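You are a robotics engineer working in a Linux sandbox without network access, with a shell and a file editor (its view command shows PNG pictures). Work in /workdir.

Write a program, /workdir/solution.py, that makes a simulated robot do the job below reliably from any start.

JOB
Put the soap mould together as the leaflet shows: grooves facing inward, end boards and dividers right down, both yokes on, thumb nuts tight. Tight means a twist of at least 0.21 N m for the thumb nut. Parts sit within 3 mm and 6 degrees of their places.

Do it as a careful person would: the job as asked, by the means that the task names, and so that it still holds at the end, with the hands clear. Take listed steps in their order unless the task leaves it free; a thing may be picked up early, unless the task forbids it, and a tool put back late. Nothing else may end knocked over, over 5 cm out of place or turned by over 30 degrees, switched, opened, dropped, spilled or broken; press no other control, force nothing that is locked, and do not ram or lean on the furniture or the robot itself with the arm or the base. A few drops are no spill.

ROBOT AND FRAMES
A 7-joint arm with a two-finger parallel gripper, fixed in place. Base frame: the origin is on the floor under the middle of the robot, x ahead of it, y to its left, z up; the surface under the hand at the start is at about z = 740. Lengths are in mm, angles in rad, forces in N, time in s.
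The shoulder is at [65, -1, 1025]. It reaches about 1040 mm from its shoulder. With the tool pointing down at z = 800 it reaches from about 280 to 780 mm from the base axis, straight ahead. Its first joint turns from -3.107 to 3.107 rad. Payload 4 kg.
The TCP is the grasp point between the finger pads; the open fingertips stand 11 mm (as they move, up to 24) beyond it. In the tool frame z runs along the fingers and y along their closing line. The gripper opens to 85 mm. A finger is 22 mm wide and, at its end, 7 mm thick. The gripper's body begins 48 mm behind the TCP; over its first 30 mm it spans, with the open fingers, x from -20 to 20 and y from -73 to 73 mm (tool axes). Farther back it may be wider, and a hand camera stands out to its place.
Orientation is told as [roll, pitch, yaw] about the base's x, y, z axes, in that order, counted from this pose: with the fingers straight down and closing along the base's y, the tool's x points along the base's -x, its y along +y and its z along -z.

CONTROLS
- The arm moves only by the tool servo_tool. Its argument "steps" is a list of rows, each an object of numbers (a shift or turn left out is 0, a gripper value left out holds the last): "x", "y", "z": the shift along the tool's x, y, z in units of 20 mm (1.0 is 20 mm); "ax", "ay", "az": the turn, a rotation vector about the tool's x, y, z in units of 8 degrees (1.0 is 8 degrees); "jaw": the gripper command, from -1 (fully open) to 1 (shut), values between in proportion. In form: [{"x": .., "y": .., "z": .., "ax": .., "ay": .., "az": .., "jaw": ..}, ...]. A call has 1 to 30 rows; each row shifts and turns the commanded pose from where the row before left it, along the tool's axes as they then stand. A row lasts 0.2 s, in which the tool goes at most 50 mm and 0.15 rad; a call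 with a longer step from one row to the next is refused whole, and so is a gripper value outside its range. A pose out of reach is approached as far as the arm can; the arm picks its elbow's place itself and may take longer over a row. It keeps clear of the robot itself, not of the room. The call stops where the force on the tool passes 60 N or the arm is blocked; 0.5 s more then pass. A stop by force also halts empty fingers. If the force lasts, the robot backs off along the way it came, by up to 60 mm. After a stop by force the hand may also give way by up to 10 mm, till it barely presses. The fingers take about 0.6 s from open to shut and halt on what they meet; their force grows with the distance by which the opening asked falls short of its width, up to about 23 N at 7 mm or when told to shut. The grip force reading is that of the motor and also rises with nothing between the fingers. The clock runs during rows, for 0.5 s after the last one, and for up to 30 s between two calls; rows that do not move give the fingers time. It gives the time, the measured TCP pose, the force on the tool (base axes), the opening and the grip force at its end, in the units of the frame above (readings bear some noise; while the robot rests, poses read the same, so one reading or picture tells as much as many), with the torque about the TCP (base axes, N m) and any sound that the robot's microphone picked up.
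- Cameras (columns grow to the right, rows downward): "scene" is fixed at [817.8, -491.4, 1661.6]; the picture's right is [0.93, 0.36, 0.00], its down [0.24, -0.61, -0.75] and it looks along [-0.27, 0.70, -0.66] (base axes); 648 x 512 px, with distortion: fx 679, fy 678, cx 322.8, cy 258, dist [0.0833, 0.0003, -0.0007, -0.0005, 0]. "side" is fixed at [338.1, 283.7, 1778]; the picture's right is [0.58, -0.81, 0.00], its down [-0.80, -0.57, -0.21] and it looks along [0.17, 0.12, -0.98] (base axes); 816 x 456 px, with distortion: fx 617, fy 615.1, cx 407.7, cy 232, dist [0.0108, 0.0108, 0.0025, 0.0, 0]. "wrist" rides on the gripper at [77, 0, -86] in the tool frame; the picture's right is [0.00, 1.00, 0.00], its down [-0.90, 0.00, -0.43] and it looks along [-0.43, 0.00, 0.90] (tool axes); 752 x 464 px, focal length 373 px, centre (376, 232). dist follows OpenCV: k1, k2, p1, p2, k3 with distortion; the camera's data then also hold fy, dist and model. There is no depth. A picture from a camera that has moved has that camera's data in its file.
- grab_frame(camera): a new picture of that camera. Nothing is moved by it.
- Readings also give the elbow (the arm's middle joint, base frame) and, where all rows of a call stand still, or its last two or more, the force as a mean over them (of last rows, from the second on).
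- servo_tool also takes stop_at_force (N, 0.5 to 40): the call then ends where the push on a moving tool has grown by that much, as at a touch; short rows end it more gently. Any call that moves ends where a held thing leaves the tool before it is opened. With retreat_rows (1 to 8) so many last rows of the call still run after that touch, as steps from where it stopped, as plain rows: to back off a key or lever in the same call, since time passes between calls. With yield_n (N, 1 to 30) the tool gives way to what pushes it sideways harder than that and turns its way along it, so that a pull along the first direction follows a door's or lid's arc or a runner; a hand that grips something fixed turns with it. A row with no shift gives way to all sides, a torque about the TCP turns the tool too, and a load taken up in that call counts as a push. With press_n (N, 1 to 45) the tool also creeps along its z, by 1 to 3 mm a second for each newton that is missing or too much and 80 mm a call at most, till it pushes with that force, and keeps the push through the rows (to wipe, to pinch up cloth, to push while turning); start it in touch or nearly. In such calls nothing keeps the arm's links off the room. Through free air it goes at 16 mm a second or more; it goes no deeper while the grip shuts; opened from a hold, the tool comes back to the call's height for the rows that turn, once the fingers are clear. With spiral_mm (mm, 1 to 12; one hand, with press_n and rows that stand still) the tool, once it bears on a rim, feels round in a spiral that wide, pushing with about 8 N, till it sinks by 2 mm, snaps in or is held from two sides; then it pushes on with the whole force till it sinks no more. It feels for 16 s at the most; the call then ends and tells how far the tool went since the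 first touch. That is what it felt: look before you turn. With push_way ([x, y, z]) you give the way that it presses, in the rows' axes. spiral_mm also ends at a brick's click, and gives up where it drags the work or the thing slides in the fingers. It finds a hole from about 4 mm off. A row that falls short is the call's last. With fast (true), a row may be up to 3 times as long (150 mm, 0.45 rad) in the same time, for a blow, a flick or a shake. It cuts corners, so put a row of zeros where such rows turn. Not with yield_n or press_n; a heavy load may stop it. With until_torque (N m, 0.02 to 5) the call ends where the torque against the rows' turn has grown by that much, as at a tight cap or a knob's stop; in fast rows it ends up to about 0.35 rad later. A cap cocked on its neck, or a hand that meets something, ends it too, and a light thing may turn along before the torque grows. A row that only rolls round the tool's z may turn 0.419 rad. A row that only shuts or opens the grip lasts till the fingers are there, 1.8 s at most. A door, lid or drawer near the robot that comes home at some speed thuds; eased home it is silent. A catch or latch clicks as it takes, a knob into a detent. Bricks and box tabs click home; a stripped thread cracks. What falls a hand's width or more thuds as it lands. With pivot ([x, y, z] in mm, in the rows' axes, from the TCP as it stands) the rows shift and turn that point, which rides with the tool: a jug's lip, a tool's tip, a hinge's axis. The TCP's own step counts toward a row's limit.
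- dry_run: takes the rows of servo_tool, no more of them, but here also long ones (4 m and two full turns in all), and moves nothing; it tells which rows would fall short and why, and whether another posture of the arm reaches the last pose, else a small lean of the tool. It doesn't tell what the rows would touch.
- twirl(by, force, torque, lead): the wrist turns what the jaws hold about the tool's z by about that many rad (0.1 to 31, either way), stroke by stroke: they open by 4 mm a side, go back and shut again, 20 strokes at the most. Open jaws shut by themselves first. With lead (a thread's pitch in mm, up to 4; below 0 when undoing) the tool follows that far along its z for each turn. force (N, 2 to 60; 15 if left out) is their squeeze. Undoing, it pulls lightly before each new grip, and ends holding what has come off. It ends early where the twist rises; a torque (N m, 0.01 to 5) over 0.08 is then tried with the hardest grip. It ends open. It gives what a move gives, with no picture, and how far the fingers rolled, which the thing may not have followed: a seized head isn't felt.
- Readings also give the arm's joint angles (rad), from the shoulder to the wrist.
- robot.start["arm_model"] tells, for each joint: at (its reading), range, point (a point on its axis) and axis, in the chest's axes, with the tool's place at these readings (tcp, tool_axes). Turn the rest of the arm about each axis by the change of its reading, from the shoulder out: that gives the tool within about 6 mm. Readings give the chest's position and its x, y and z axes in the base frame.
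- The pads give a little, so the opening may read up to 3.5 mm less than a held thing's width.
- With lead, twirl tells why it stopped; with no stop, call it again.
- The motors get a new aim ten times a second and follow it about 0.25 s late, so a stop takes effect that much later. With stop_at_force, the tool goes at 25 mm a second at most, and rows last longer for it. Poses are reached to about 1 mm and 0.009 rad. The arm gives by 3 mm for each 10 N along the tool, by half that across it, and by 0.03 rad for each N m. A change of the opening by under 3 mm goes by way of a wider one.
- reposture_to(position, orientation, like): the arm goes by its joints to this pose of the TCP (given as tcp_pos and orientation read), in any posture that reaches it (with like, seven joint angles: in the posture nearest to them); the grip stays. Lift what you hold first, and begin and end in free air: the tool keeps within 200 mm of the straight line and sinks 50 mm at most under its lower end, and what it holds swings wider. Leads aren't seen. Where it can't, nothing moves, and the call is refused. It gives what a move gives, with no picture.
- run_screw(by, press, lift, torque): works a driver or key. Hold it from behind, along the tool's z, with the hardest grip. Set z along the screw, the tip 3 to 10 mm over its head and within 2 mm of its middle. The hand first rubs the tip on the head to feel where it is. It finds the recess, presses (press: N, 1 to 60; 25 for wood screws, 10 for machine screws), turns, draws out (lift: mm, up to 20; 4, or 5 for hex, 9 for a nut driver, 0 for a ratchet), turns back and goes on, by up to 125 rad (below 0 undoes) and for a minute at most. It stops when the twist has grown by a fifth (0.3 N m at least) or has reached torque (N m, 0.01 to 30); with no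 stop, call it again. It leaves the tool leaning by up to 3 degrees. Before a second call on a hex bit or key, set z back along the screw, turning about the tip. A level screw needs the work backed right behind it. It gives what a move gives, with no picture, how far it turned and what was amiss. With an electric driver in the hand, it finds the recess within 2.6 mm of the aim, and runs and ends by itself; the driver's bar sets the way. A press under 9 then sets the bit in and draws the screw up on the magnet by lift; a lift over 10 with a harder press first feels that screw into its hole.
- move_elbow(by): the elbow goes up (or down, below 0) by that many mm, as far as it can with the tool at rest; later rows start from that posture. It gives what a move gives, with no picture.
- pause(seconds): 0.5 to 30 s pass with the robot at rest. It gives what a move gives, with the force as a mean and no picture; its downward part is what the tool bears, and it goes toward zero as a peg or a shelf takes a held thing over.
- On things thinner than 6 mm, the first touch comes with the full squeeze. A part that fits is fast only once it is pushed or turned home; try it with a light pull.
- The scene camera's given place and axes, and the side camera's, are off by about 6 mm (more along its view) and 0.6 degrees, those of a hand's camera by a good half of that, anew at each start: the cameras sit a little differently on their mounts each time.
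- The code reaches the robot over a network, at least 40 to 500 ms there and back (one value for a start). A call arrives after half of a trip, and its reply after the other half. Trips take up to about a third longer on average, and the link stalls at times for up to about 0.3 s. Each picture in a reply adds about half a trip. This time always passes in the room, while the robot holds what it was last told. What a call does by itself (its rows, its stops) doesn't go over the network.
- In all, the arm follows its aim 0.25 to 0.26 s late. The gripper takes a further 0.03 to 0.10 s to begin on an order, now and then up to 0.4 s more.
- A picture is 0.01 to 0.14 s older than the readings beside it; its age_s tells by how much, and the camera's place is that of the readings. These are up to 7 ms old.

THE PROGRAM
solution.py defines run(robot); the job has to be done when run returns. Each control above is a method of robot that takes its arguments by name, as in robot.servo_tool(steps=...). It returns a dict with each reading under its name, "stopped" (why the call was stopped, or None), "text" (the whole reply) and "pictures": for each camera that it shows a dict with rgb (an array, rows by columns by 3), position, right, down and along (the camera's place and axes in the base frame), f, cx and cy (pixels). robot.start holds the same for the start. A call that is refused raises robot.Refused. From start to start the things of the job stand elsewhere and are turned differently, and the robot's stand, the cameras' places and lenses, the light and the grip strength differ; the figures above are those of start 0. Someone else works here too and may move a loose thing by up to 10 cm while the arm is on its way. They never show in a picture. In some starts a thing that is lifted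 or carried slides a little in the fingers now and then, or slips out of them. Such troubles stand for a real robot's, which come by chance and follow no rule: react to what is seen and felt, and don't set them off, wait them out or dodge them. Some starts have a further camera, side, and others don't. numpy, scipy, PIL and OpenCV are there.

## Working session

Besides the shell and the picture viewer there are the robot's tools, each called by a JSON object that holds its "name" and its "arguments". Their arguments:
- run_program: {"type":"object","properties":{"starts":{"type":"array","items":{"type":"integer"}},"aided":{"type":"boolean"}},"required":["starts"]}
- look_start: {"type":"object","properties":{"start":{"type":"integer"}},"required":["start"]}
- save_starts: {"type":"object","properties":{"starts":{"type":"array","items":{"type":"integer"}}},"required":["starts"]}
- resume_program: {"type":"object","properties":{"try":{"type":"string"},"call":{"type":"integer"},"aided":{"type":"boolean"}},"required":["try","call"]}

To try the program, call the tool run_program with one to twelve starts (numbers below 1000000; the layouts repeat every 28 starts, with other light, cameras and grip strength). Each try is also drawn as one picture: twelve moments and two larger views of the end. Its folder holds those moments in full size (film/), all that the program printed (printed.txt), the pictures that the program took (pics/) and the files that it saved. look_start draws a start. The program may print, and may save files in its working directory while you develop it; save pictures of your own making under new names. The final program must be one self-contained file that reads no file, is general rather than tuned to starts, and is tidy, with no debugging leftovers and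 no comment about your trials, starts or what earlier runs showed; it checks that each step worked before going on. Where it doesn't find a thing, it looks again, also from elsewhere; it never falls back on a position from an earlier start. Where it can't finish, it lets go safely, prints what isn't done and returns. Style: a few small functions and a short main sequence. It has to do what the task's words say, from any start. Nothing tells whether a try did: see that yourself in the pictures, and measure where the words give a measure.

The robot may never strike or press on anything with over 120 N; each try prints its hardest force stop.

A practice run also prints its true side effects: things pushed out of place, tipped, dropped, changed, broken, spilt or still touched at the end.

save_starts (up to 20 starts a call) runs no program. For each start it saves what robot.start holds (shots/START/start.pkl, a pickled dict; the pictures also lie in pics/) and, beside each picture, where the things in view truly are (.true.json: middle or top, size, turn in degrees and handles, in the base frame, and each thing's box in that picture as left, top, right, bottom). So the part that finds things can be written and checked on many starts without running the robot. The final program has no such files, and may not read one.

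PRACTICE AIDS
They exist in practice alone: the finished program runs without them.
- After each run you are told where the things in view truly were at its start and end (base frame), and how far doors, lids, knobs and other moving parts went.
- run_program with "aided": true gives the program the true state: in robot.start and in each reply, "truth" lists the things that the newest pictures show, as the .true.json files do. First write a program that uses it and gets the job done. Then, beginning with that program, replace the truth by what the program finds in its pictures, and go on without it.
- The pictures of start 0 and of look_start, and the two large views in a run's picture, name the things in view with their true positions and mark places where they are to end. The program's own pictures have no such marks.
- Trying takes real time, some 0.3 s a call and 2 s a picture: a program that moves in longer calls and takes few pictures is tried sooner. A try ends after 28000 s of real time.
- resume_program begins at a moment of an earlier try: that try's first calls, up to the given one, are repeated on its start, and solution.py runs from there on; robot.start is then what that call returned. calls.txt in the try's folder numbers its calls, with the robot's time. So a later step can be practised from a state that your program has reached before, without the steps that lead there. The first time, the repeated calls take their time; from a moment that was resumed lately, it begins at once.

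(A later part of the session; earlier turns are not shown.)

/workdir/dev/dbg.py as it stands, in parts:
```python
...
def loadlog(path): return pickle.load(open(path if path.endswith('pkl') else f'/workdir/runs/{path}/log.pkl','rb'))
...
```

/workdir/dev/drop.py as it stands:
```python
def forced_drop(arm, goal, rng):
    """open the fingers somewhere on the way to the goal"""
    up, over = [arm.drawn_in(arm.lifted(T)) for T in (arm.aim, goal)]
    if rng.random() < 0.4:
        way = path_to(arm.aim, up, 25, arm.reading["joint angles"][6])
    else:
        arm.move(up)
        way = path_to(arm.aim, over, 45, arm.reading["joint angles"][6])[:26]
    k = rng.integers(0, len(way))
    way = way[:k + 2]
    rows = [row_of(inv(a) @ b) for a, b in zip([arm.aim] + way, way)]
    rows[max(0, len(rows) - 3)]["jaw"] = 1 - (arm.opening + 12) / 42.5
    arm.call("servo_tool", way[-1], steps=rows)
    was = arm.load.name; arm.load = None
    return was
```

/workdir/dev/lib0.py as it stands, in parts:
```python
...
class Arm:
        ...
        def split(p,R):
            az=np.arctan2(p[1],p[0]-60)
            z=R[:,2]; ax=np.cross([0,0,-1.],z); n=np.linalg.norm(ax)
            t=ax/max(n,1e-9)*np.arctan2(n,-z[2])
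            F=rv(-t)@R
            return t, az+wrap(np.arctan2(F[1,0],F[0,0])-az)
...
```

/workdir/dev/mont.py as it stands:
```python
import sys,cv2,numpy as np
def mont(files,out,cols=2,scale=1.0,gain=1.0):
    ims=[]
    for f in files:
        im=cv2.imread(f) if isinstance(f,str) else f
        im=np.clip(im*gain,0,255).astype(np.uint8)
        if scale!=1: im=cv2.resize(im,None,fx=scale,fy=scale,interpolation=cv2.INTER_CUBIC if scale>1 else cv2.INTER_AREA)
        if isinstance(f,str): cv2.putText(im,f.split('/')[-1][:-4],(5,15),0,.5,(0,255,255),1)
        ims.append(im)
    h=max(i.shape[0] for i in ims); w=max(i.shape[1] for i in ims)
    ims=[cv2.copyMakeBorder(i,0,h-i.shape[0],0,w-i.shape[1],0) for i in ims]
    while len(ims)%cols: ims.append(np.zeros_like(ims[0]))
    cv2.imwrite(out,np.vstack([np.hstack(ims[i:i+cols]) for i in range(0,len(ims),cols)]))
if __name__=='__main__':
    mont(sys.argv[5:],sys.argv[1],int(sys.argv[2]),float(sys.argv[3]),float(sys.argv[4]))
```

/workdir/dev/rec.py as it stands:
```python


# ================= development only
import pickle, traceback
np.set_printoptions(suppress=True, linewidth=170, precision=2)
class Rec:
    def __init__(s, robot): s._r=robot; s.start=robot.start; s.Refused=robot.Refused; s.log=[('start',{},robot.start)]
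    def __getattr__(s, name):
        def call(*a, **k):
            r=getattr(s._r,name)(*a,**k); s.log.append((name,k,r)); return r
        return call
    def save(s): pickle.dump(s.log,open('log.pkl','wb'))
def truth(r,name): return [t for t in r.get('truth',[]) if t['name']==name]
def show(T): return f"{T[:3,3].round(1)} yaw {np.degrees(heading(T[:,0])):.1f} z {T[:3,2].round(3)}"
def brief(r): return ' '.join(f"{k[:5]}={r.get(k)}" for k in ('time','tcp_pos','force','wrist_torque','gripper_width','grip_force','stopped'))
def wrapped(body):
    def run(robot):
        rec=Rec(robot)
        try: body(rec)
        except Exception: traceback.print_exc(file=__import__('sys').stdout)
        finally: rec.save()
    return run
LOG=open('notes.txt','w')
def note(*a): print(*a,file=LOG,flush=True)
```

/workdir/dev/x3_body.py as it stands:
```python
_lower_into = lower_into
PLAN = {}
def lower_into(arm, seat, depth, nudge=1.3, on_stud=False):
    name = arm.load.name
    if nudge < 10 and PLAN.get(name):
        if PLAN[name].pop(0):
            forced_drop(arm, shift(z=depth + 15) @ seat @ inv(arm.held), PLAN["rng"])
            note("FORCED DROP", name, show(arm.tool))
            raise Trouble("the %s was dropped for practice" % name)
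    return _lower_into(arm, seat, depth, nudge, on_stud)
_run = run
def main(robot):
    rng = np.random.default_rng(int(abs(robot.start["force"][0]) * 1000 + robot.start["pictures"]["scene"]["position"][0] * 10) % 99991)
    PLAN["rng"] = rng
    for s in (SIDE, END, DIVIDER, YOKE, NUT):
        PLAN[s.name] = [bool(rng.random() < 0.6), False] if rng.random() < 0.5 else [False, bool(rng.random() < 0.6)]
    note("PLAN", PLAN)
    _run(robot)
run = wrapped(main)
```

{"name": "run_program", "arguments": {"starts": [5,10,14,16], "aided": true}}

```text
start 5: the program ran to its end; ended at 131 s after 57 calls; force stops 0; side effects: none; picture: runs/022_start5/film.png
truly, at the start (base frame, mm): grooved side middle [626.0, -233.0, 771.0], turned -135.0 degrees; end board middle [269.0, -590.0, 771.0], turned -135.0 degrees; divider middle [199.0, -661.0, 771.0], turned -135.0 degrees; clamp yoke middle [661.0, -47.0, 748.0], turned -58.0 degrees; grooved side middle [665.0, -272.0, 771.0], turned 45.0 degrees; end board middle [308.0, -629.0, 771.0], turned -135.0 degrees; divider middle [238.0, -700.0, 771.0], turned -135.0 degrees; clamp yoke middle [529.0, -191.0, 755.0], turned -30.0 degrees; thumb nut middle [189.0, -547.0, 759.0], turned -47.0 degrees; thumb nut middle [90.0, -566.0, 747.0], turned -175.0 degrees; dividers board middle [234.0, -626.0, 746.0], turned -135.0 degrees; mould base middle [411.0, -428.0, 791.0], turned -135.0 degrees
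truly, at the end (base frame, mm): grooved side middle [627.0, -233.0, 771.0], turned -135.0 degrees; end board middle [269.0, -590.0, 771.0], turned -135.0 degrees; divider middle [199.0, -661.0, 771.0], turned -135.0 degrees; clamp yoke middle [661.0, -47.0, 748.0], turned -58.0 degrees; grooved side middle [436.0, -454.0, 790.0], turned 45.0 degrees; end board middle [308.0, -629.0, 771.0], turned -135.0 degrees; divider middle [238.0, -700.0, 771.0], turned -135.0 degrees; clamp yoke middle [529.0, -191.0, 755.0], turned -30.0 degrees; thumb nut middle [189.0, -547.0, 759.0], turned -47.0 degrees; thumb nut middle [90.0, -566.0, 747.0], turned -175.0 degrees; sides board middle [626.0, -233.0, 746.0], turned -135.0 degrees; mould base middle [411.0, -428.0, 791.0], turned -135.0 degrees; mould leaflet middle [653.0, -627.0, 873.0], turned -134.0 degrees
Traceback (most recent call last):
  File "solution.py", line 1209, in run
    try: body(rec)
         ~~~~^^^^^
  File "solution.py", line 1247, in main
    _run(robot)
    ~~~~^^^^^^^
  File "solution.py", line 1183, in run
    assemble(arm, to_do)
    ~~~~~~~~^^^^^^^^^^^^
  File "solution.py", line 1169, in assemble
    add_part(arm, shape, mould @ turn @ seat, depth, near, built, racks)
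    ~~~~~~~~^^^^^^^^^^^^^^^^^^^^^^^^^^^^^^^^^^^^^^^^^^^^^^^^^^^^^^^^^^^^
  File "solution.py", line 1117, in add_part
    carry(arm, shape, plan, built, depth, on_stud=shape in (YOKE, NUT))
    ~~~~~^^^^^^^^^^^^^^^^^^^^^^^^^^^^^^^^^^^^^^^^^^^^^^^^^^^^^^^^^^^^^^
  File "solution.py", line 1047, in carry
    lower_into(arm, plan.goal, depth, **options)
    ~~~~~~~~~~^^^^^^^^^^^^^^^^^^^^^^^^^^^^^^^^^^
  File "solution.py", line 1236, in lower_into
    forced_drop(arm, shift(z=depth + 15) @ seat @ inv(arm.held), PLAN["rng"])
    ~~~~~~~~~~~^^^^^^^^^^^^^^^^^^^^^^^^^^^^^^^^^^^^^^^^^^^^^^^^^^^^^^^^^^^^^^
  File "solution.py", line 1217, in forced_drop
    up, over = [within_reach(arm.lifted(T)) for T in (arm.aim, goal)]
                ^^^^^^^^^^^^
NameError: name 'within_reach' is not defined

start 10: the program ran to its end; ended at 66 s after 28 calls; force stops 0; side effects: none; picture: runs/022_start10/film.png
truly, at the start (base frame, mm): grooved side middle [662.0, -269.0, 771.0], turned -135.0 degrees; end board middle [305.0, -626.0, 771.0], turned -135.0 degrees; divider middle [234.0, -697.0, 771.0], turned -135.0 degrees; clamp yoke middle [639.0, -211.0, 760.0], turned 36.0 degrees; grooved side middle [701.0, -308.0, 771.0], turned 45.0 degrees; end board middle [344.0, -665.0, 771.0], turned -135.0 degrees; divider middle [273.0, -735.0, 771.0], turned -135.0 degrees; clamp yoke middle [507.0, -200.0, 748.0], turned 101.0 degrees; thumb nut middle [239.0, -506.0, 747.0], turned -102.0 degrees; thumb nut middle [168.0, -597.0, 747.0], turned -1.0 degrees; mould base middle [446.0, -463.0, 791.0], turned -135.0 degrees; dividers board middle [269.0, -661.0, 746.0], turned -135.0 degrees
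truly, at the end (base frame, mm): grooved side middle [662.0, -269.0, 771.0], turned -135.0 degrees; end board middle [305.0, -626.0, 771.0], turned -135.0 degrees; divider middle [234.0, -697.0, 771.0], turned -135.0 degrees; clamp yoke middle [639.0, -211.0, 760.0], turned 36.0 degrees; grooved side middle [701.0, -307.0, 771.0], turned 45.0 degrees; end board middle [344.0, -665.0, 771.0], turned -135.0 degrees; divider middle [273.0, -735.0, 771.0], turned -135.0 degrees; clamp yoke middle [507.0, -200.0, 748.0], turned 101.0 degrees; thumb nut middle [239.0, -506.0, 747.0], turned -102.0 degrees; thumb nut middle [168.0, -597.0, 747.0], turned -1.0 degrees; sides board middle [662.0, -269.0, 746.0], turned -135.0 degrees; mould base middle [446.0, -463.0, 791.0], turned -135.0 degrees; mould leaflet middle [669.0, -686.0, 873.0], turned -135.0 degrees
Traceback (most recent call last):
  File "solution.py", line 1209, in run
    try: body(rec)
         ~~~~^^^^^
  File "solution.py", line 1247, in main
    _run(robot)
    ~~~~^^^^^^^
  File "solution.py", line 1183, in run
    assemble(arm, to_do)
    ~~~~~~~~^^^^^^^^^^^^
  File "solution.py", line 1169, in assemble
    add_part(arm, shape, mould @ turn @ seat, depth, near, built, racks)
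    ~~~~~~~~^^^^^^^^^^^^^^^^^^^^^^^^^^^^^^^^^^^^^^^^^^^^^^^^^^^^^^^^^^^^
  File "solution.py", line 1117, in add_part
    carry(arm, shape, plan, built, depth, on_stud=shape in (YOKE, NUT))
    ~~~~~^^^^^^^^^^^^^^^^^^^^^^^^^^^^^^^^^^^^^^^^^^^^^^^^^^^^^^^^^^^^^^
  File "solution.py", line 1047, in carry
    lower_into(arm, plan.goal, depth, **options)
    ~~~~~~~~~~^^^^^^^^^^^^^^^^^^^^^^^^^^^^^^^^^^
  File "solution.py", line 1236, in lower_into
    forced_drop(arm, shift(z=depth + 15) @ seat @ inv(arm.held), PLAN["rng"])
    ~~~~~~~~~~~^^^^^^^^^^^^^^^^^^^^^^^^^^^^^^^^^^^^^^^^^^^^^^^^^^^^^^^^^^^^^^
  File "solution.py", line 1217, in forced_drop
    up, over = [within_reach(arm.lifted(T)) for T in (arm.aim, goal)]
                ^^^^^^^^^^^^
NameError: name 'within_reach' is not defined

start 14: the program ran to its end; ended at 120 s after 56 calls; force stops 0; side effects: none; picture: runs/022_start14/film.png
truly, at the start (base frame, mm): grooved side middle [697.0, -233.0, 771.0], turned -135.0 degrees; end board middle [332.0, -579.0, 771.0], turned -132.0 degrees; divider middle [265.0, -654.0, 771.0], turned -132.0 degrees; clamp yoke middle [645.0, -110.0, 755.0], turned -27.0 degrees; grooved side middle [736.0, -272.0, 771.0], turned 45.0 degrees; end board middle [373.0, -616.0, 771.0], turned -132.0 degrees; divider middle [306.0, -690.0, 771.0], turned -132.0 degrees; clamp yoke middle [508.0, -217.0, 748.0], turned 13.0 degrees; thumb nut middle [250.0, -528.0, 759.0], turned -23.0 degrees; thumb nut middle [173.0, -539.0, 747.0], turned -77.0 degrees; sides board middle [697.0, -233.0, 746.0], turned -135.0 degrees
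truly, at the end (base frame, mm): grooved side middle [698.0, -233.0, 771.0], turned -135.0 degrees; end board middle [332.0, -579.0, 771.0], turned -132.0 degrees; divider middle [265.0, -654.0, 771.0], turned -132.0 degrees; clamp yoke middle [645.0, -110.0, 755.0], turned -27.0 degrees; grooved side middle [508.0, -453.0, 790.0], turned 45.0 degrees; end board middle [373.0, -616.0, 771.0], turned -132.0 degrees; divider middle [306.0, -690.0, 771.0], turned -132.0 degrees; clamp yoke middle [508.0, -217.0, 748.0], turned 13.0 degrees; thumb nut middle [250.0, -528.0, 759.0], turned -23.0 degrees; thumb nut middle [173.0, -539.0, 747.0], turned -77.0 degrees; sides board middle [697.0, -233.0, 746.0], turned -135.0 degrees; mould base middle [482.0, -428.0, 791.0], turned -135.0 degrees; mould leaflet middle [692.0, -658.0, 873.0], turned -139.0 degrees
Traceback (most recent call last):
  File "solution.py", line 1209, in run
    try: body(rec)
         ~~~~^^^^^
  File "solution.py", line 1247, in main
    _run(robot)
    ~~~~^^^^^^^
  File "solution.py", line 1183, in run
    assemble(arm, to_do)
    ~~~~~~~~^^^^^^^^^^^^
  File "solution.py", line 1169, in assemble
    add_part(arm, shape, mould @ turn @ seat, depth, near, built, racks)
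    ~~~~~~~~^^^^^^^^^^^^^^^^^^^^^^^^^^^^^^^^^^^^^^^^^^^^^^^^^^^^^^^^^^^^
  File "solution.py", line 1117, in add_part
    carry(arm, shape, plan, built, depth, on_stud=shape in (YOKE, NUT))
    ~~~~~^^^^^^^^^^^^^^^^^^^^^^^^^^^^^^^^^^^^^^^^^^^^^^^^^^^^^^^^^^^^^^
  File "solution.py", line 1047, in carry
    lower_into(arm, plan.goal, depth, **options)
    ~~~~~~~~~~^^^^^^^^^^^^^^^^^^^^^^^^^^^^^^^^^^
  File "solution.py", line 1236, in lower_into
    forced_drop(arm, shift(z=depth + 15) @ seat @ inv(arm.held), PLAN["rng"])
    ~~~~~~~~~~~^^^^^^^^^^^^^^^^^^^^^^^^^^^^^^^^^^^^^^^^^^^^^^^^^^^^^^^^^^^^^^
  File "solution.py", line 1217, in forced_drop
    up, over = [within_reach(arm.lifted(T)) for T in (arm.aim, goal)]
                ^^^^^^^^^^^^
NameError: name 'within_reach' is not defined

start 16: the program ran to its end; ended at 168 s after 74 calls; force stops 0; side effects: none; picture: runs/022_start16/film.png
truly, at the start (base frame, mm): grooved side middle [661.0, -195.0, 771.0], turned -134.0 degrees; end board middle [305.0, -555.0, 771.0], turned -135.0 degrees; divider middle [234.0, -626.0, 771.0], turned -135.0 degrees; clamp yoke middle [602.0, -95.0, 755.0], turned -18.0 degrees; grooved side middle [701.0, -233.0, 771.0], turned 46.0 degrees; end board middle [344.0, -594.0, 771.0], turned -135.0 degrees; divider middle [273.0, -665.0, 771.0], turned -135.0 degrees; clamp yoke middle [492.0, -171.0, 748.0], turned 81.0 degrees; thumb nut middle [209.0, -463.0, 747.0], turned -107.0 degrees; thumb nut middle [143.0, -532.0, 747.0], turned 52.0 degrees; mould base middle [446.0, -392.0, 791.0], turned -135.0 degrees; sides board middle [661.0, -195.0, 746.0], turned -134.0 degrees
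truly, at the end (base frame, mm): grooved side middle [661.0, -196.0, 771.0], turned -134.0 degrees; end board middle [305.0, -555.0, 771.0], turned -135.0 degrees; divider middle [234.0, -626.0, 771.0], turned -135.0 degrees; clamp yoke middle [603.0, -95.0, 755.0], turned -18.0 degrees; grooved side middle [472.0, -417.0, 790.0], turned 45.0 degrees; end board middle [344.0, -594.0, 771.0], turned -135.0 degrees; divider middle [273.0, -665.0, 771.0], turned -135.0 degrees; clamp yoke middle [492.0, -171.0, 748.0], turned 81.0 degrees; thumb nut middle [209.0, -463.0, 747.0], turned -107.0 degrees; thumb nut middle [143.0, -532.0, 747.0], turned 52.0 degrees; sides board middle [661.0, -195.0, 746.0], turned -134.0 degrees; mould base middle [446.0, -392.0, 791.0], turned -135.0 degrees; mould leaflet middle [670.0, -615.0, 873.0], turned -137.0 degrees
Traceback (most recent call last):
  File "solution.py", line 1209, in run
    try: body(rec)
         ~~~~^^^^^
  File "solution.py", line 1247, in main
    _run(robot)
    ~~~~^^^^^^^
  File "solution.py", line 1183, in run
    assemble(arm, to_do)
    ~~~~~~~~^^^^^^^^^^^^
  File "solution.py", line 1169, in assemble
    add_part(arm, shape, mould @ turn @ seat, depth, near, built, racks)
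    ~~~~~~~~^^^^^^^^^^^^^^^^^^^^^^^^^^^^^^^^^^^^^^^^^^^^^^^^^^^^^^^^^^^^
  File "solution.py", line 1117, in add_part
    carry(arm, shape, plan, built, depth, on_stud=shape in (YOKE, NUT))
    ~~~~~^^^^^^^^^^^^^^^^^^^^^^^^^^^^^^^^^^^^^^^^^^^^^^^^^^^^^^^^^^^^^^
  File "solution.py", line 1047, in carry
    lower_into(arm, plan.goal, depth, **options)
    ~~~~~~~~~~^^^^^^^^^^^^^^^^^^^^^^^^^^^^^^^^^^
  File "solution.py", line 1236, in lower_into
    forced_drop(arm, shift(z=depth + 15) @ seat @ inv(arm.held), PLAN["rng"])
    ~~~~~~~~~~~^^^^^^^^^^^^^^^^^^^^^^^^^^^^^^^^^^^^^^^^^^^^^^^^^^^^^^^^^^^^^^
  File "solution.py", line 1217, in forced_drop
    up, over = [within_reach(arm.lifted(T)) for T in (arm.aim, goal)]
                ^^^^^^^^^^^^
NameError: name 'within_reach' is not defined
```

```bash
cd /workdir && cat > dev/build.sh <<'EOF'
#!/bin/bash
cd /workdir; cat dev/drop.py dev/x3_body.py > dev/x3.py; cat src/*.py dev/rec.py dev/$1.py > solution.py; python3 dev/lint.py solution.py
EOF
cat > dev/lint.py <<'EOF'
import ast,sys,builtins,symtable
src=open(sys.argv[1]).read(); ast.parse(src)
top=symtable.symtable(src,'s','exec'); defined={s.get_name() for s in top.get_symbols() if s.is_assigned() or s.is_imported() or s.is_namespace()}|set(dir(builtins))
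used=set()
def walk(t):
    for s in t.get_symbols():
        if s.is_referenced() and (s.is_global() or t is top):
            used.add(s.get_name())
            if s.get_name() not in defined: print('undefined',s.get_name(),t.get_name())
    for c in t.get_children(): walk(c)
walk(top)
if len(sys.argv)>2: print('unused',defined-used-set(dir(builtins)))
EOF
dev/build.sh x3
```

```text
undefined self top
undefined T top
undefined axis top
undefined heights top
```

{"name": "run_program", "arguments": {"starts": [5,10,14,16], "aided": true}}

```text
start 5: the program ran to its end; ended at 1330 s after 551 calls; force stops 0; side effects: none; picture: runs/023_start5/film.png
truly, at the start (base frame, mm): grooved side middle [626.0, -233.0, 771.0], turned -135.0 degrees; end board middle [269.0, -590.0, 771.0], turned -135.0 degrees; divider middle [199.0, -661.0, 771.0], turned -135.0 degrees; clamp yoke middle [661.0, -47.0, 748.0], turned -58.0 degrees; grooved side middle [665.0, -272.0, 771.0], turned 45.0 degrees; end board middle [308.0, -629.0, 771.0], turned -135.0 degrees; divider middle [238.0, -700.0, 771.0], turned -135.0 degrees; clamp yoke middle [529.0, -191.0, 755.0], turned -30.0 degrees; thumb nut middle [189.0, -547.0, 759.0], turned -47.0 degrees; thumb nut middle [90.0, -566.0, 747.0], turned -175.0 degrees; dividers board middle [234.0, -626.0, 746.0], turned -135.0 degrees; mould base middle [411.0, -428.0, 791.0], turned -135.0 degrees
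truly, at the end (base frame, mm): grooved side middle [385.0, -403.0, 790.0], turned -135.0 degrees; end board middle [298.0, -315.0, 744.0], turned 136.0 degrees; divider middle [198.0, -662.0, 771.0], turned -135.0 degrees; clamp yoke middle [661.0, -47.0, 748.0], turned -58.0 degrees; grooved side middle [437.0, -453.0, 790.0], turned 45.0 degrees; end board middle [456.0, -383.0, 797.0], turned -45.0 degrees; divider middle [238.0, -700.0, 771.0], turned -135.0 degrees; clamp yoke middle [529.0, -191.0, 755.0], turned -30.0 degrees; thumb nut middle [189.0, -547.0, 759.0], turned -47.0 degrees; thumb nut middle [90.0, -566.0, 747.0], turned -175.0 degrees; mould base middle [411.0, -428.0, 791.0], turned -135.0 degrees; dividers board middle [234.0, -626.0, 746.0], turned -135.0 degrees; sides board middle [627.0, -234.0, 746.0], turned -135.0 degrees
Trying again: the grooved side was dropped for practice
Trying again: the end board was dropped for practice
Stopped: the end board could not be set in. Not done: set in a end board; set in a divider; set in a divider; set in a clamp yoke; set in a clamp yoke; set in a thumb nut; set in a thumb nut; tighten a thumb nut; tighten a thumb nut.

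start 10: the program ran to its end; ended at 1911 s after 708 calls; force stops 0; side effects: none; picture: runs/023_start10/film.png
truly, at the start (base frame, mm): grooved side middle [662.0, -269.0, 771.0], turned -135.0 degrees; end board middle [305.0, -626.0, 771.0], turned -135.0 degrees; divider middle [234.0, -697.0, 771.0], turned -135.0 degrees; clamp yoke middle [639.0, -211.0, 760.0], turned 36.0 degrees; grooved side middle [701.0, -308.0, 771.0], turned 45.0 degrees; end board middle [344.0, -665.0, 771.0], turned -135.0 degrees; divider middle [273.0, -735.0, 771.0], turned -135.0 degrees; clamp yoke middle [507.0, -200.0, 748.0], turned 101.0 degrees; thumb nut middle [239.0, -506.0, 747.0], turned -102.0 degrees; thumb nut middle [168.0, -597.0, 747.0], turned -1.0 degrees; mould base middle [446.0, -463.0, 791.0], turned -135.0 degrees; dividers board middle [269.0, -661.0, 746.0], turned -135.0 degrees
truly, at the end (base frame, mm): grooved side middle [421.0, -437.0, 790.0], turned -135.0 degrees; end board middle [401.0, -508.0, 797.0], turned -45.0 degrees; divider middle [431.0, -478.0, 797.0], turned -45.0 degrees; clamp yoke middle [510.0, -399.0, 818.0], turned -45.0 degrees; grooved side middle [472.0, -488.0, 790.0], turned 45.0 degrees; end board middle [491.0, -417.0, 797.0], turned -45.0 degrees; divider middle [461.0, -447.0, 797.0], turned -45.0 degrees; clamp yoke middle [382.0, -527.0, 818.0], turned -45.0 degrees; thumb nut middle [510.0, -399.0, 842.0], turned -45.0 degrees; thumb nut middle [333.0, -348.0, 747.0], turned 16.0 degrees; mould base middle [446.0, -463.0, 791.0], turned -135.0 degrees; dividers board middle [269.0, -660.0, 746.0], turned -136.0 degrees; sides board middle [661.0, -268.0, 746.0], turned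 -135.0 degrees
Trying again: the grooved side was dropped for practice
Trying again: the clamp yoke was dropped for practice
Trying again: the thumb nut was dropped for practice
Trying again: the thumb nut slipped out of the fingers
Stopped: the thumb nut could not be set in. Not done: set in a thumb nut; tighten a thumb nut; tighten a thumb nut.

start 14: the program ran to its end; ended at 2102 s after 812 calls; force stops 0; side effects: none; picture: runs/023_start14/film.png
truly, at the start (base frame, mm): grooved side middle [697.0, -233.0, 771.0], turned -135.0 degrees; end board middle [332.0, -579.0, 771.0], turned -132.0 degrees; divider middle [265.0, -654.0, 771.0], turned -132.0 degrees; clamp yoke middle [645.0, -110.0, 755.0], turned -27.0 degrees; grooved side middle [736.0, -272.0, 771.0], turned 45.0 degrees; end board middle [373.0, -616.0, 771.0], turned -132.0 degrees; divider middle [306.0, -690.0, 771.0], turned -132.0 degrees; clamp yoke middle [508.0, -217.0, 748.0], turned 13.0 degrees; thumb nut middle [250.0, -528.0, 759.0], turned -23.0 degrees; thumb nut middle [173.0, -539.0, 747.0], turned -77.0 degrees; sides board middle [697.0, -233.0, 746.0], turned -135.0 degrees
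truly, at the end (base frame, mm): 
Trying again: the grooved side was dropped for practice
Trying again: the end board was dropped for practice
Trying again: the divider was dropped for practice
Trying again: the thumb nut was dropped for practice
Stopped: the thumb nut could not be set in. Not done: set in a thumb nut; tighten a thumb nut; tighten a thumb nut.

start 16: the program ran to its end; ended at 2955 s after 1452 calls; force stops 0; side effects: none; picture: runs/023_start16/film.png
truly, at the start (base frame, mm): grooved side middle [661.0, -195.0, 771.0], turned -134.0 degrees; end board middle [305.0, -555.0, 771.0], turned -135.0 degrees; divider middle [234.0, -626.0, 771.0], turned -135.0 degrees; clamp yoke middle [602.0, -95.0, 755.0], turned -18.0 degrees; grooved side middle [701.0, -233.0, 771.0], turned 46.0 degrees; end board middle [344.0, -594.0, 771.0], turned -135.0 degrees; divider middle [273.0, -665.0, 771.0], turned -135.0 degrees; clamp yoke middle [492.0, -171.0, 748.0], turned 81.0 degrees; thumb nut middle [209.0, -463.0, 747.0], turned -107.0 degrees; thumb nut middle [143.0, -532.0, 747.0], turned 52.0 degrees; mould base middle [446.0, -392.0, 791.0], turned -135.0 degrees; sides board middle [661.0, -195.0, 746.0], turned -134.0 degrees
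truly, at the end (base frame, mm): grooved side middle [417.0, -442.0, 798.0], turned -172.0 degrees; end board middle [300.0, -557.0, 791.0], turned -137.0 degrees; divider middle [234.0, -626.0, 771.0], turned -135.0 degrees; clamp yoke middle [602.0, -95.0, 755.0], turned -18.0 degrees; grooved side middle [331.0, -643.0, 758.0], turned -77.0 degrees; end board middle [492.0, -348.0, 797.0], turned 134.0 degrees; divider middle [270.0, -663.0, 771.0], turned -135.0 degrees; clamp yoke middle [492.0, -171.0, 748.0], turned 81.0 degrees; thumb nut middle [209.0, -463.0, 747.0], turned -107.0 degrees; thumb nut middle [143.0, -532.0, 747.0], turned 52.0 degrees; dividers board middle [269.0, -591.0, 746.0], turned -135.0 degrees; mould base middle [447.0, -393.0, 791.0], turned -135.0 degrees; mould leaflet middle [670.0, -615.0, 873.0], turned -137.0 degrees
Trying again: the grooved side was dropped for practice
Trying again: the end board was dropped for practice
Trying again: the end board does not go into its place
Trying again: the end board does not go into its place
Trying again: the end board does not go into its place
Trying again: the end board does not go into its place
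Trying again: the end board does not go into its place
Trying again: the end board does not go into its place
Trying again: the end board does not go into its place
Trying again: the end board does not go into its place
Trying again: the fingers missed the end board
Trying again: the end board does not go into its place
Trying again: the end board does not go into its place
Trying again: the end board does not go into its place
Stopped: the end board could not be set in. Not done: set in a end board; set in a divider; set in a divider; set in a clamp yoke; set in a clamp yoke; set in a thumb nut; set in a thumb nut; tighten a thumb nut; tighten a thumb nut.
```

View /workdir/tmp/q5.png

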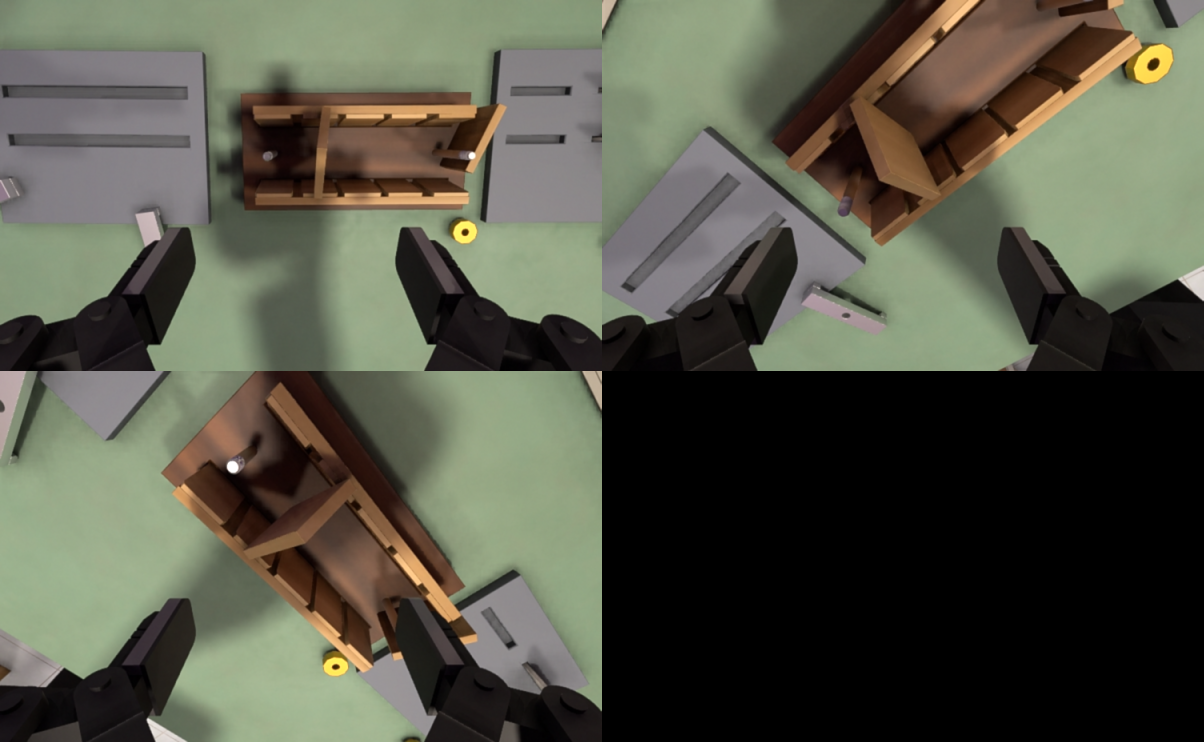

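```bash
cd /workdir && cat > tmp/n.sh <<'EOF'
#!/bin/bash
# n.sh RUN FROM TO : brief notes
grep -v -e '^spot' -e '^rack' -e hover -e '  hold' -e lowered -e gripped -e wiggled -e twirl runs/$1/notes.txt | sed -e "s/), ('.*//" -e 's/  */ /g' -e 's/time=.*stopp/stopp/' | cut -c1-150 | sed -n "$2,$3p"
EOF
chmod +x tmp/n.sh; echo == 5; tmp/n.sh 023_start5 15 24; echo == 10; tmp/n.sh 023_start10 1 200 | grep -A8 'DROP thumb'; echo == 14;  tmp/n.sh 023_start14 1 200 | grep -A12 'DROP thumb'; echo == 16; tmp/n.sh 023_start16 4 42
```

```text
== 5
examined end board [ 269.7 -590.3 798.3] yaw 45.4 z [0. 0. 1.] 0.7485874840443986
 plan [-0. 0. 9.63] [ 0. -0. -1.] 8.0 [-64.1 0. 55. ] yaw -90.0 z [-0. 0. 1.] 116
FORCED DROP end board [ 350.2 -501.5 920.5] yaw -96.2 z [-0.01 -0. -1. ]
TROUBLE the end board was dropped for practice 129 stopp=None
strays end board 135 [('[ 399.2 -403.3 825.8] yaw -134.7 z [ 0.1 -0.1 0.99]', 0.48
examined end board [ 308.4 -629. 797.9] yaw 45.4 z [-0. 0.01 1. ] 0.7272507829900816
 plan [-0. 0. 9.63] [ 0. -0. -1.] 8.0 [-64.1 0. 55. ] yaw -90.0 z [0. 0. 1.] 141
 seated [-0.4 0.25 -0.71] [-2.58 0.22 1.08] 0.62
examined end board [ 236.4 -698.9 809.8] yaw 45.6 z [ 0.03 -0.03 1. ] 0.5239582667510262
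examined end board [ 116.2 -647.5 801.2] yaw 130.7 z [0.01 0.04 1. ] 0.11856476700036224
== 10
FORCED DROP thumb nut [ 253.8 -559.3 887.3] yaw -59.1 z [ 0.2 -0.3 -0.93]
TROUBLE the thumb nut was dropped for practice 400 stopp=None
strays thumb nut 406 [('[ 156.6 -555.4 740.5] yaw 150.7 z [ 0.01 -0.02 -1. ]', 0.7)]
strays thumb nut 412 [('[ 156.1 -555.7 739.7] yaw 150.5 z [ 0.01 -0.03 -1. ]', 0.76)]
 plan [ -1.3 -0. -26.44] [0.1 0. 1. ] 28.5 [ -0.1 -159.8 -30.1] yaw -65.5 z [-0.01 0.03 -1. ] 412
strays thumb nut 440 [('[ 332.9 -350.7 740.5] yaw 159.8 z [ 0.02 -0.02 -1. ]', 0.7
 plan [ -1.3 -0. -26.44] [0.1 0. 1. ] 28.5 [ -0.1 -159.9 -30.2] yaw -56.2 z [-0.02 0.02 -1. ] 440
strays thumb nut 466 [('[ 334. -351. 740.2] yaw 169.1 z [ 0.02 -0.03 -1. ]', 0.71
 plan [ -1.3 -0. -26.44] [0.1 0. 1. ] 28.5 [ 0. -159.7 -30. ] yaw -77.0 z [ 0. 0.04 -1. ] 466
== 14
FORCED DROP thumb nut [ 386.6 -499. 882.1] yaw -65.2 z [-0.01 0. -1. ]
TROUBLE the thumb nut was dropped for practice 495 stopp=None
strays thumb nut 501 [('[ 277. -529.4 762.9] yaw 4.7 z [ 0.01 -0. 1. ]', 0.71)]
strays thumb nut 507 [('[ 277.1 -529. 752.6] yaw -175.6 z [ 0.01 -0. -1. ]', 0.71)]
 plan [ -1.3 -0. -26.44] [0.1 0. 1. ] 28.5 [ -0. -160. -31.5] yaw -61.6 z [-0. 0.01 -1. ] 507
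strays thumb nut 533 [('[ 368.6 -315.6 741.4] yaw 162.9 z [ 0.03 -0.01 -1. ]', 0.69)]
 plan [ -1.3 -0. -26.44] [0.1 0. 1. ] 28.5 [ 0.1 -159.9 -31.2] yaw -137.1 z [ 0.02 0.02 -1. ] 533
strays thumb nut 562 [('[ 368.6 -313. 741.1] yaw 160.2 z [ 0.02 -0.02 -1. ]', 0.7)]
 plan [ -1.3 -0. -26.44] [0.1 0. 1. ] 28.5 [ -0.2 -159.9 -31.2] yaw -55.8 z [-0.02 0.02 -1. ] 562
strays thumb nut 588 [('[ 367.5 -314.3 740.7] yaw 168.0 z [-0. 0. -1.]', 0.66)]
 plan [ 1.3 -0. -26.44] [-0.1 0. 1. ] 28.5 [ -0. -160. -31.5] yaw -78.0 z [-0. -0. -1.] 588
strays thumb nut 616 [('[ 369.7 -315. 741. ] yaw 150.0 z [ 0.01 -0.02 -1. ]', 0.69)]
 plan [ -1.3 -0. -26.44] [0.1 0. 1. ] 28.5 [ -0.1 -159.9 -31.3] yaw -66.0 z [-0.01 0.02 -1. ] 616
== 16
examined grooved side [ 700.6 -233.7 798.6] yaw 46.5 z [ 0. -0. 1.] 0.7510636631815686
 plan [ 0. -0. -3.35] [-0. 0. -1.] 12.0 [-0. 36. 47.] yaw 180.0 z [ 0. -0. 1.] 15
 seated [-0.71 -0.19 -0.52] [ 0.23 -0.17 0.05] 0.69
examined grooved side [ 661.1 -196. 798.4] yaw -133.5 z [ 0.01 -0.01 1. ] 0.7347234457163915
 plan [-0. 0. -3.35] [ 0. -0. -1.] 12.0 [ -0. -36. 47.] yaw 0.0 z [-0. 0. 1.] 45
FORCED DROP grooved side [ 430. -359.1 906.5] yaw 45.3 z [-0. 0.01 -1. ]
TROUBLE the grooved side was dropped for practice 58 stopp=None
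 seated [-3.08 0.9 1.13] [4.27 0.3 2.1 ] 0.14
 seated [-2.11 1.86 -0.07] [-1.35 -3.83 1.17] 0.38
strays grooved side 74 [('[ 492.5 -312.5 824.4] yaw -133.6 z [ 0. -0. 1.]', 0.75
 plan [-20.55 0. -0.04] [ 0.72 -0. -0.7 ] 12.0 [ -0. -36. 47.] yaw -0.0 z [ 0. -0. 1.] 74
 seated [-0.16 -0.18 -0.74] [-0.54 0.12 0.31] 0.75
examined end board [ 343.3 -593.9 797.7] yaw 45.2 z [-0.01 0.01 1. ] 0.7906032294362043
 plan [-0. 0. 9.63] [ 0. -0. -1.] 8.0 [-64.1 0. 55. ] yaw -90.0 z [-0. -0. 1.] 106
FORCED DROP end board [ 342.5 -594.4 883.1] yaw -134.9 z [ 0. 0. -1.]
TROUBLE the end board was dropped for practice 118 stopp=None
strays end board 124 [('[ 343.7 -593.6 798. ] yaw 45.4 z [ 0.01 -0.02 1. ]', 0.67
 plan [ 0. -0. 9.63] [-0. 0. -1.] 8.0 [-64.1 0. 55. ] yaw 90.0 z [-0. -0. 1.] 124
 seated [-0.64 -0.83 -1.05] [-3.75 0.88 0.37] 0.54
examined end board [ 304.4 -554.9 797.4] yaw 45.3 z [-0.01 0. 1. ] 0.7213182334558604
 plan [-0. 0. 9.63] [ 0. -0. -1.] 8.0 [64.1 0. 55. ] yaw -90.0 z [-0. 0. 1.] 155
TROUBLE the end board does not go into its place 257 stopp=None
strays end board 264 [('[ 301.2 -551.5 818.7] yaw -137.2 z [0.01 0.01 1. ]', 0.71
 plan [ 0. -0. 9.63] [-0. 0. -1.] 8.0 [64.1 0. 55. ] yaw 90.0 z [-0. -0. 1.] 264
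TROUBLE the end board does not go into its place 371 stopp=None
strays end board 377 [('[ 301.1 -552.5 817.9] yaw 43.1 z [0. 0. 1.]', 0.7
 plan [ 0. -0. 9.63] [-0. 0. -1.] 8.0 [64.1 0. 55. ] yaw 90.0 z [-0. -0. 1.] 377
TROUBLE the end board does not go into its place 485 stopp=None
strays end board 491 [('[ 300.6 -552.1 817.7] yaw 43.3 z [0. 0.01 1. ]', 0.66
 plan [-6.48 0. 8.32] [ 0.39 -0. -0.92] 8.0 [64.1 0. 55. ] yaw -90.0 z [0. 0. 1.] 491
TROUBLE the end board does not go into its place 598 stopp=None
strays end board 605 [('[ 300.1 -553.5 818.6] yaw 43.2 z [0. 0. 1.]', 0.68
 plan [ 6.48 -0. 8.32] [-0.39 0. -0.92] 8.0 [64.1 0. 55. ] yaw 90.0 z [ 0. -0. 1.] 605
TROUBLE the end board does not go into its place 712 stopp=None
strays end board 720 [('[ 299.9 -553.6 818. ] yaw -137.0 z [0.01 0.01 1. ]', 0.66
 plan [-6.48 0. 8.32] [ 0.39 -0. -0.92] 8.0 [64.1 0. 55. ] yaw 90.0 z [ 0. -0. 1.] 720
TROUBLE the end board does not go into its place 829 stopp=None
strays end board 836 [('[ 299.6 -554. 817.5] yaw 42.9 z [0. 0. 1.]', 0.71
 plan [-7.97 0. 7.6 ] [ 0.48 -0. -0.88] 8.0 [64.1 0. 55. ] yaw 90.0 z [ 0. -0. 1.] 836
```

```bash
cd /workdir && grep -n -A16 'examined end board \[ 304.4' runs/023_start16/notes.txt | cut -c1-170; cat > tmp/q7.py <<'EOF'
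import sys; sys.path.insert(0,'dev')
from dbg import *
def track(run,names,tol=2.5):
    log=loadlog(run); seen=[]
    for i,(n,k,r) in enumerate(log):
        for t in r.get('truth',[]):
            if t['name'] in names:
                key=np.r_[t['centre'],t['tilt']/3]
                if not any(nm==t['name'] and norm(key-k2)<tol for nm,k2 in seen): seen.append((t['name'],key)); print(i,t['name'],t['centre'],t['yaw'],t['tilt'])
if __name__=='__main__': track(sys.argv[1],sys.argv[2].split(','),float(sys.argv[3]) if len(sys.argv)>3 else 2.5)
EOF
python3 tmp/q7.py 023_start16 'grooved side' | head -30
```

```text
46:examined end board [ 304.4 -554.9  797.4] yaw 45.3 z [-0.01  0.    1.  ] 0.7213182334558604
47-rack [('[ 268.7 -590.5  752. ] yaw -134.9 z [0. 0. 1.]', np.float64(0.500282200168896))]
48-  plan [-0.    0.    9.63] [ 0. -0. -1.] 8.0 [64.1  0.  55. ] yaw -90.0 z [-0.  0.  1.] 155
49-  hover [ 305.  -554.4  797.4] yaw 45.2 z [-0.01 -0.    1.  ] 0.8284008098638719
50-  gripped False time=405.8 tcp_p=[304.3, -554.5, 807.3] force=[-0.1, 0.2, 0.3] wrist=[-0.03, 0.01, -0.01] gripp=8.0 grip_=39.6 stopp=None
51-  hold [-2.25  0.18 -3.11] [-0.27  0.    0.06] 0.81
52-  lowered (0, 0) True [-0.06  0.08  4.31] [0.5, 1.1, 0.5]
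53-  hold [ 0.34 -0.04  0.01] [ 0.15 -0.   -0.07] 0.84
54-  lowered (0, 1) True [0.1  0.79 4.11] [0.4, -0.4, 0.1]
55-  hold [-0.19  0.18 -0.31] [-0.68  0.   -0.09] 0.85
56-  lowered (0, -1) True [-0.02  0.11  3.8 ] [0.1, -0.3, 0.5]
57-  hold [ 0.06 -0.38  0.05] [-0.03  0.    0.08] 0.85
58-  lowered (1, 0) True [0.32 0.3  4.05] [0.0, 0.3, -0.1]
59-  hold [-0.21  0.28  0.09] [ 0.12  0.   -0.02] 0.83
60-  lowered (-1, 0) True [-0.3   0.46  4.14] [0.8, 0.4, 0.2]
61-  hold [ 0.4   0.08 -0.15] [-0.67 -0.01  0.07] 0.85
62-  lowered (1, 1) False [0.72 0.96 3.89] [1.8, -0.8, -0.7]
0 grooved side [661.0, -195.0, 771.0] -134.0 0
0 grooved side [701.0, -233.0, 771.0] 46.0 0
22 grooved side [701.0, -235.0, 792.0] 46.0 1
23 grooved side [701.0, -234.0, 883.0] 46.0 1
24 grooved side [472.0, -418.0, 883.0] 45.0 0
25 grooved side [471.0, -417.0, 814.0] 45.0 0
28 grooved side [471.0, -418.0, 800.0] 45.0 0
29 grooved side [472.0, -418.0, 793.0] 45.0 0
30 grooved side [472.0, -419.0, 790.0] 45.0 0
52 grooved side [661.0, -196.0, 792.0] -134.0 0
53 grooved side [661.0, -197.0, 882.0] -134.0 0
54 grooved side [493.0, -313.0, 798.0] -134.0 0
81 grooved side [494.0, -314.0, 817.0] -134.0 0
82 grooved side [494.0, -313.0, 883.0] -134.0 0
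83 grooved side [421.0, -368.0, 882.0] -134.0 0
84 grooved side [421.0, -366.0, 812.0] -135.0 0
87 grooved side [421.0, -367.0, 801.0] -135.0 0
90 grooved side [421.0, -367.0, 793.0] -135.0 0
91 grooved side [421.0, -367.0, 790.0] -135.0 0
192 grooved side [419.0, -366.0, 790.0] -135.0 4
244 grooved side [421.0, -366.0, 866.0] -134.0 5
244 grooved side [474.0, -419.0, 864.0] 43.0 4
245 grooved side [413.0, -439.0, 798.0] -171.0 0
245 grooved side [307.0, -634.0, 796.0] -78.0 59
246 grooved side [331.0, -642.0, 758.0] -77.0 90
688 grooved side [415.0, -441.0, 797.0] -171.0 0
```

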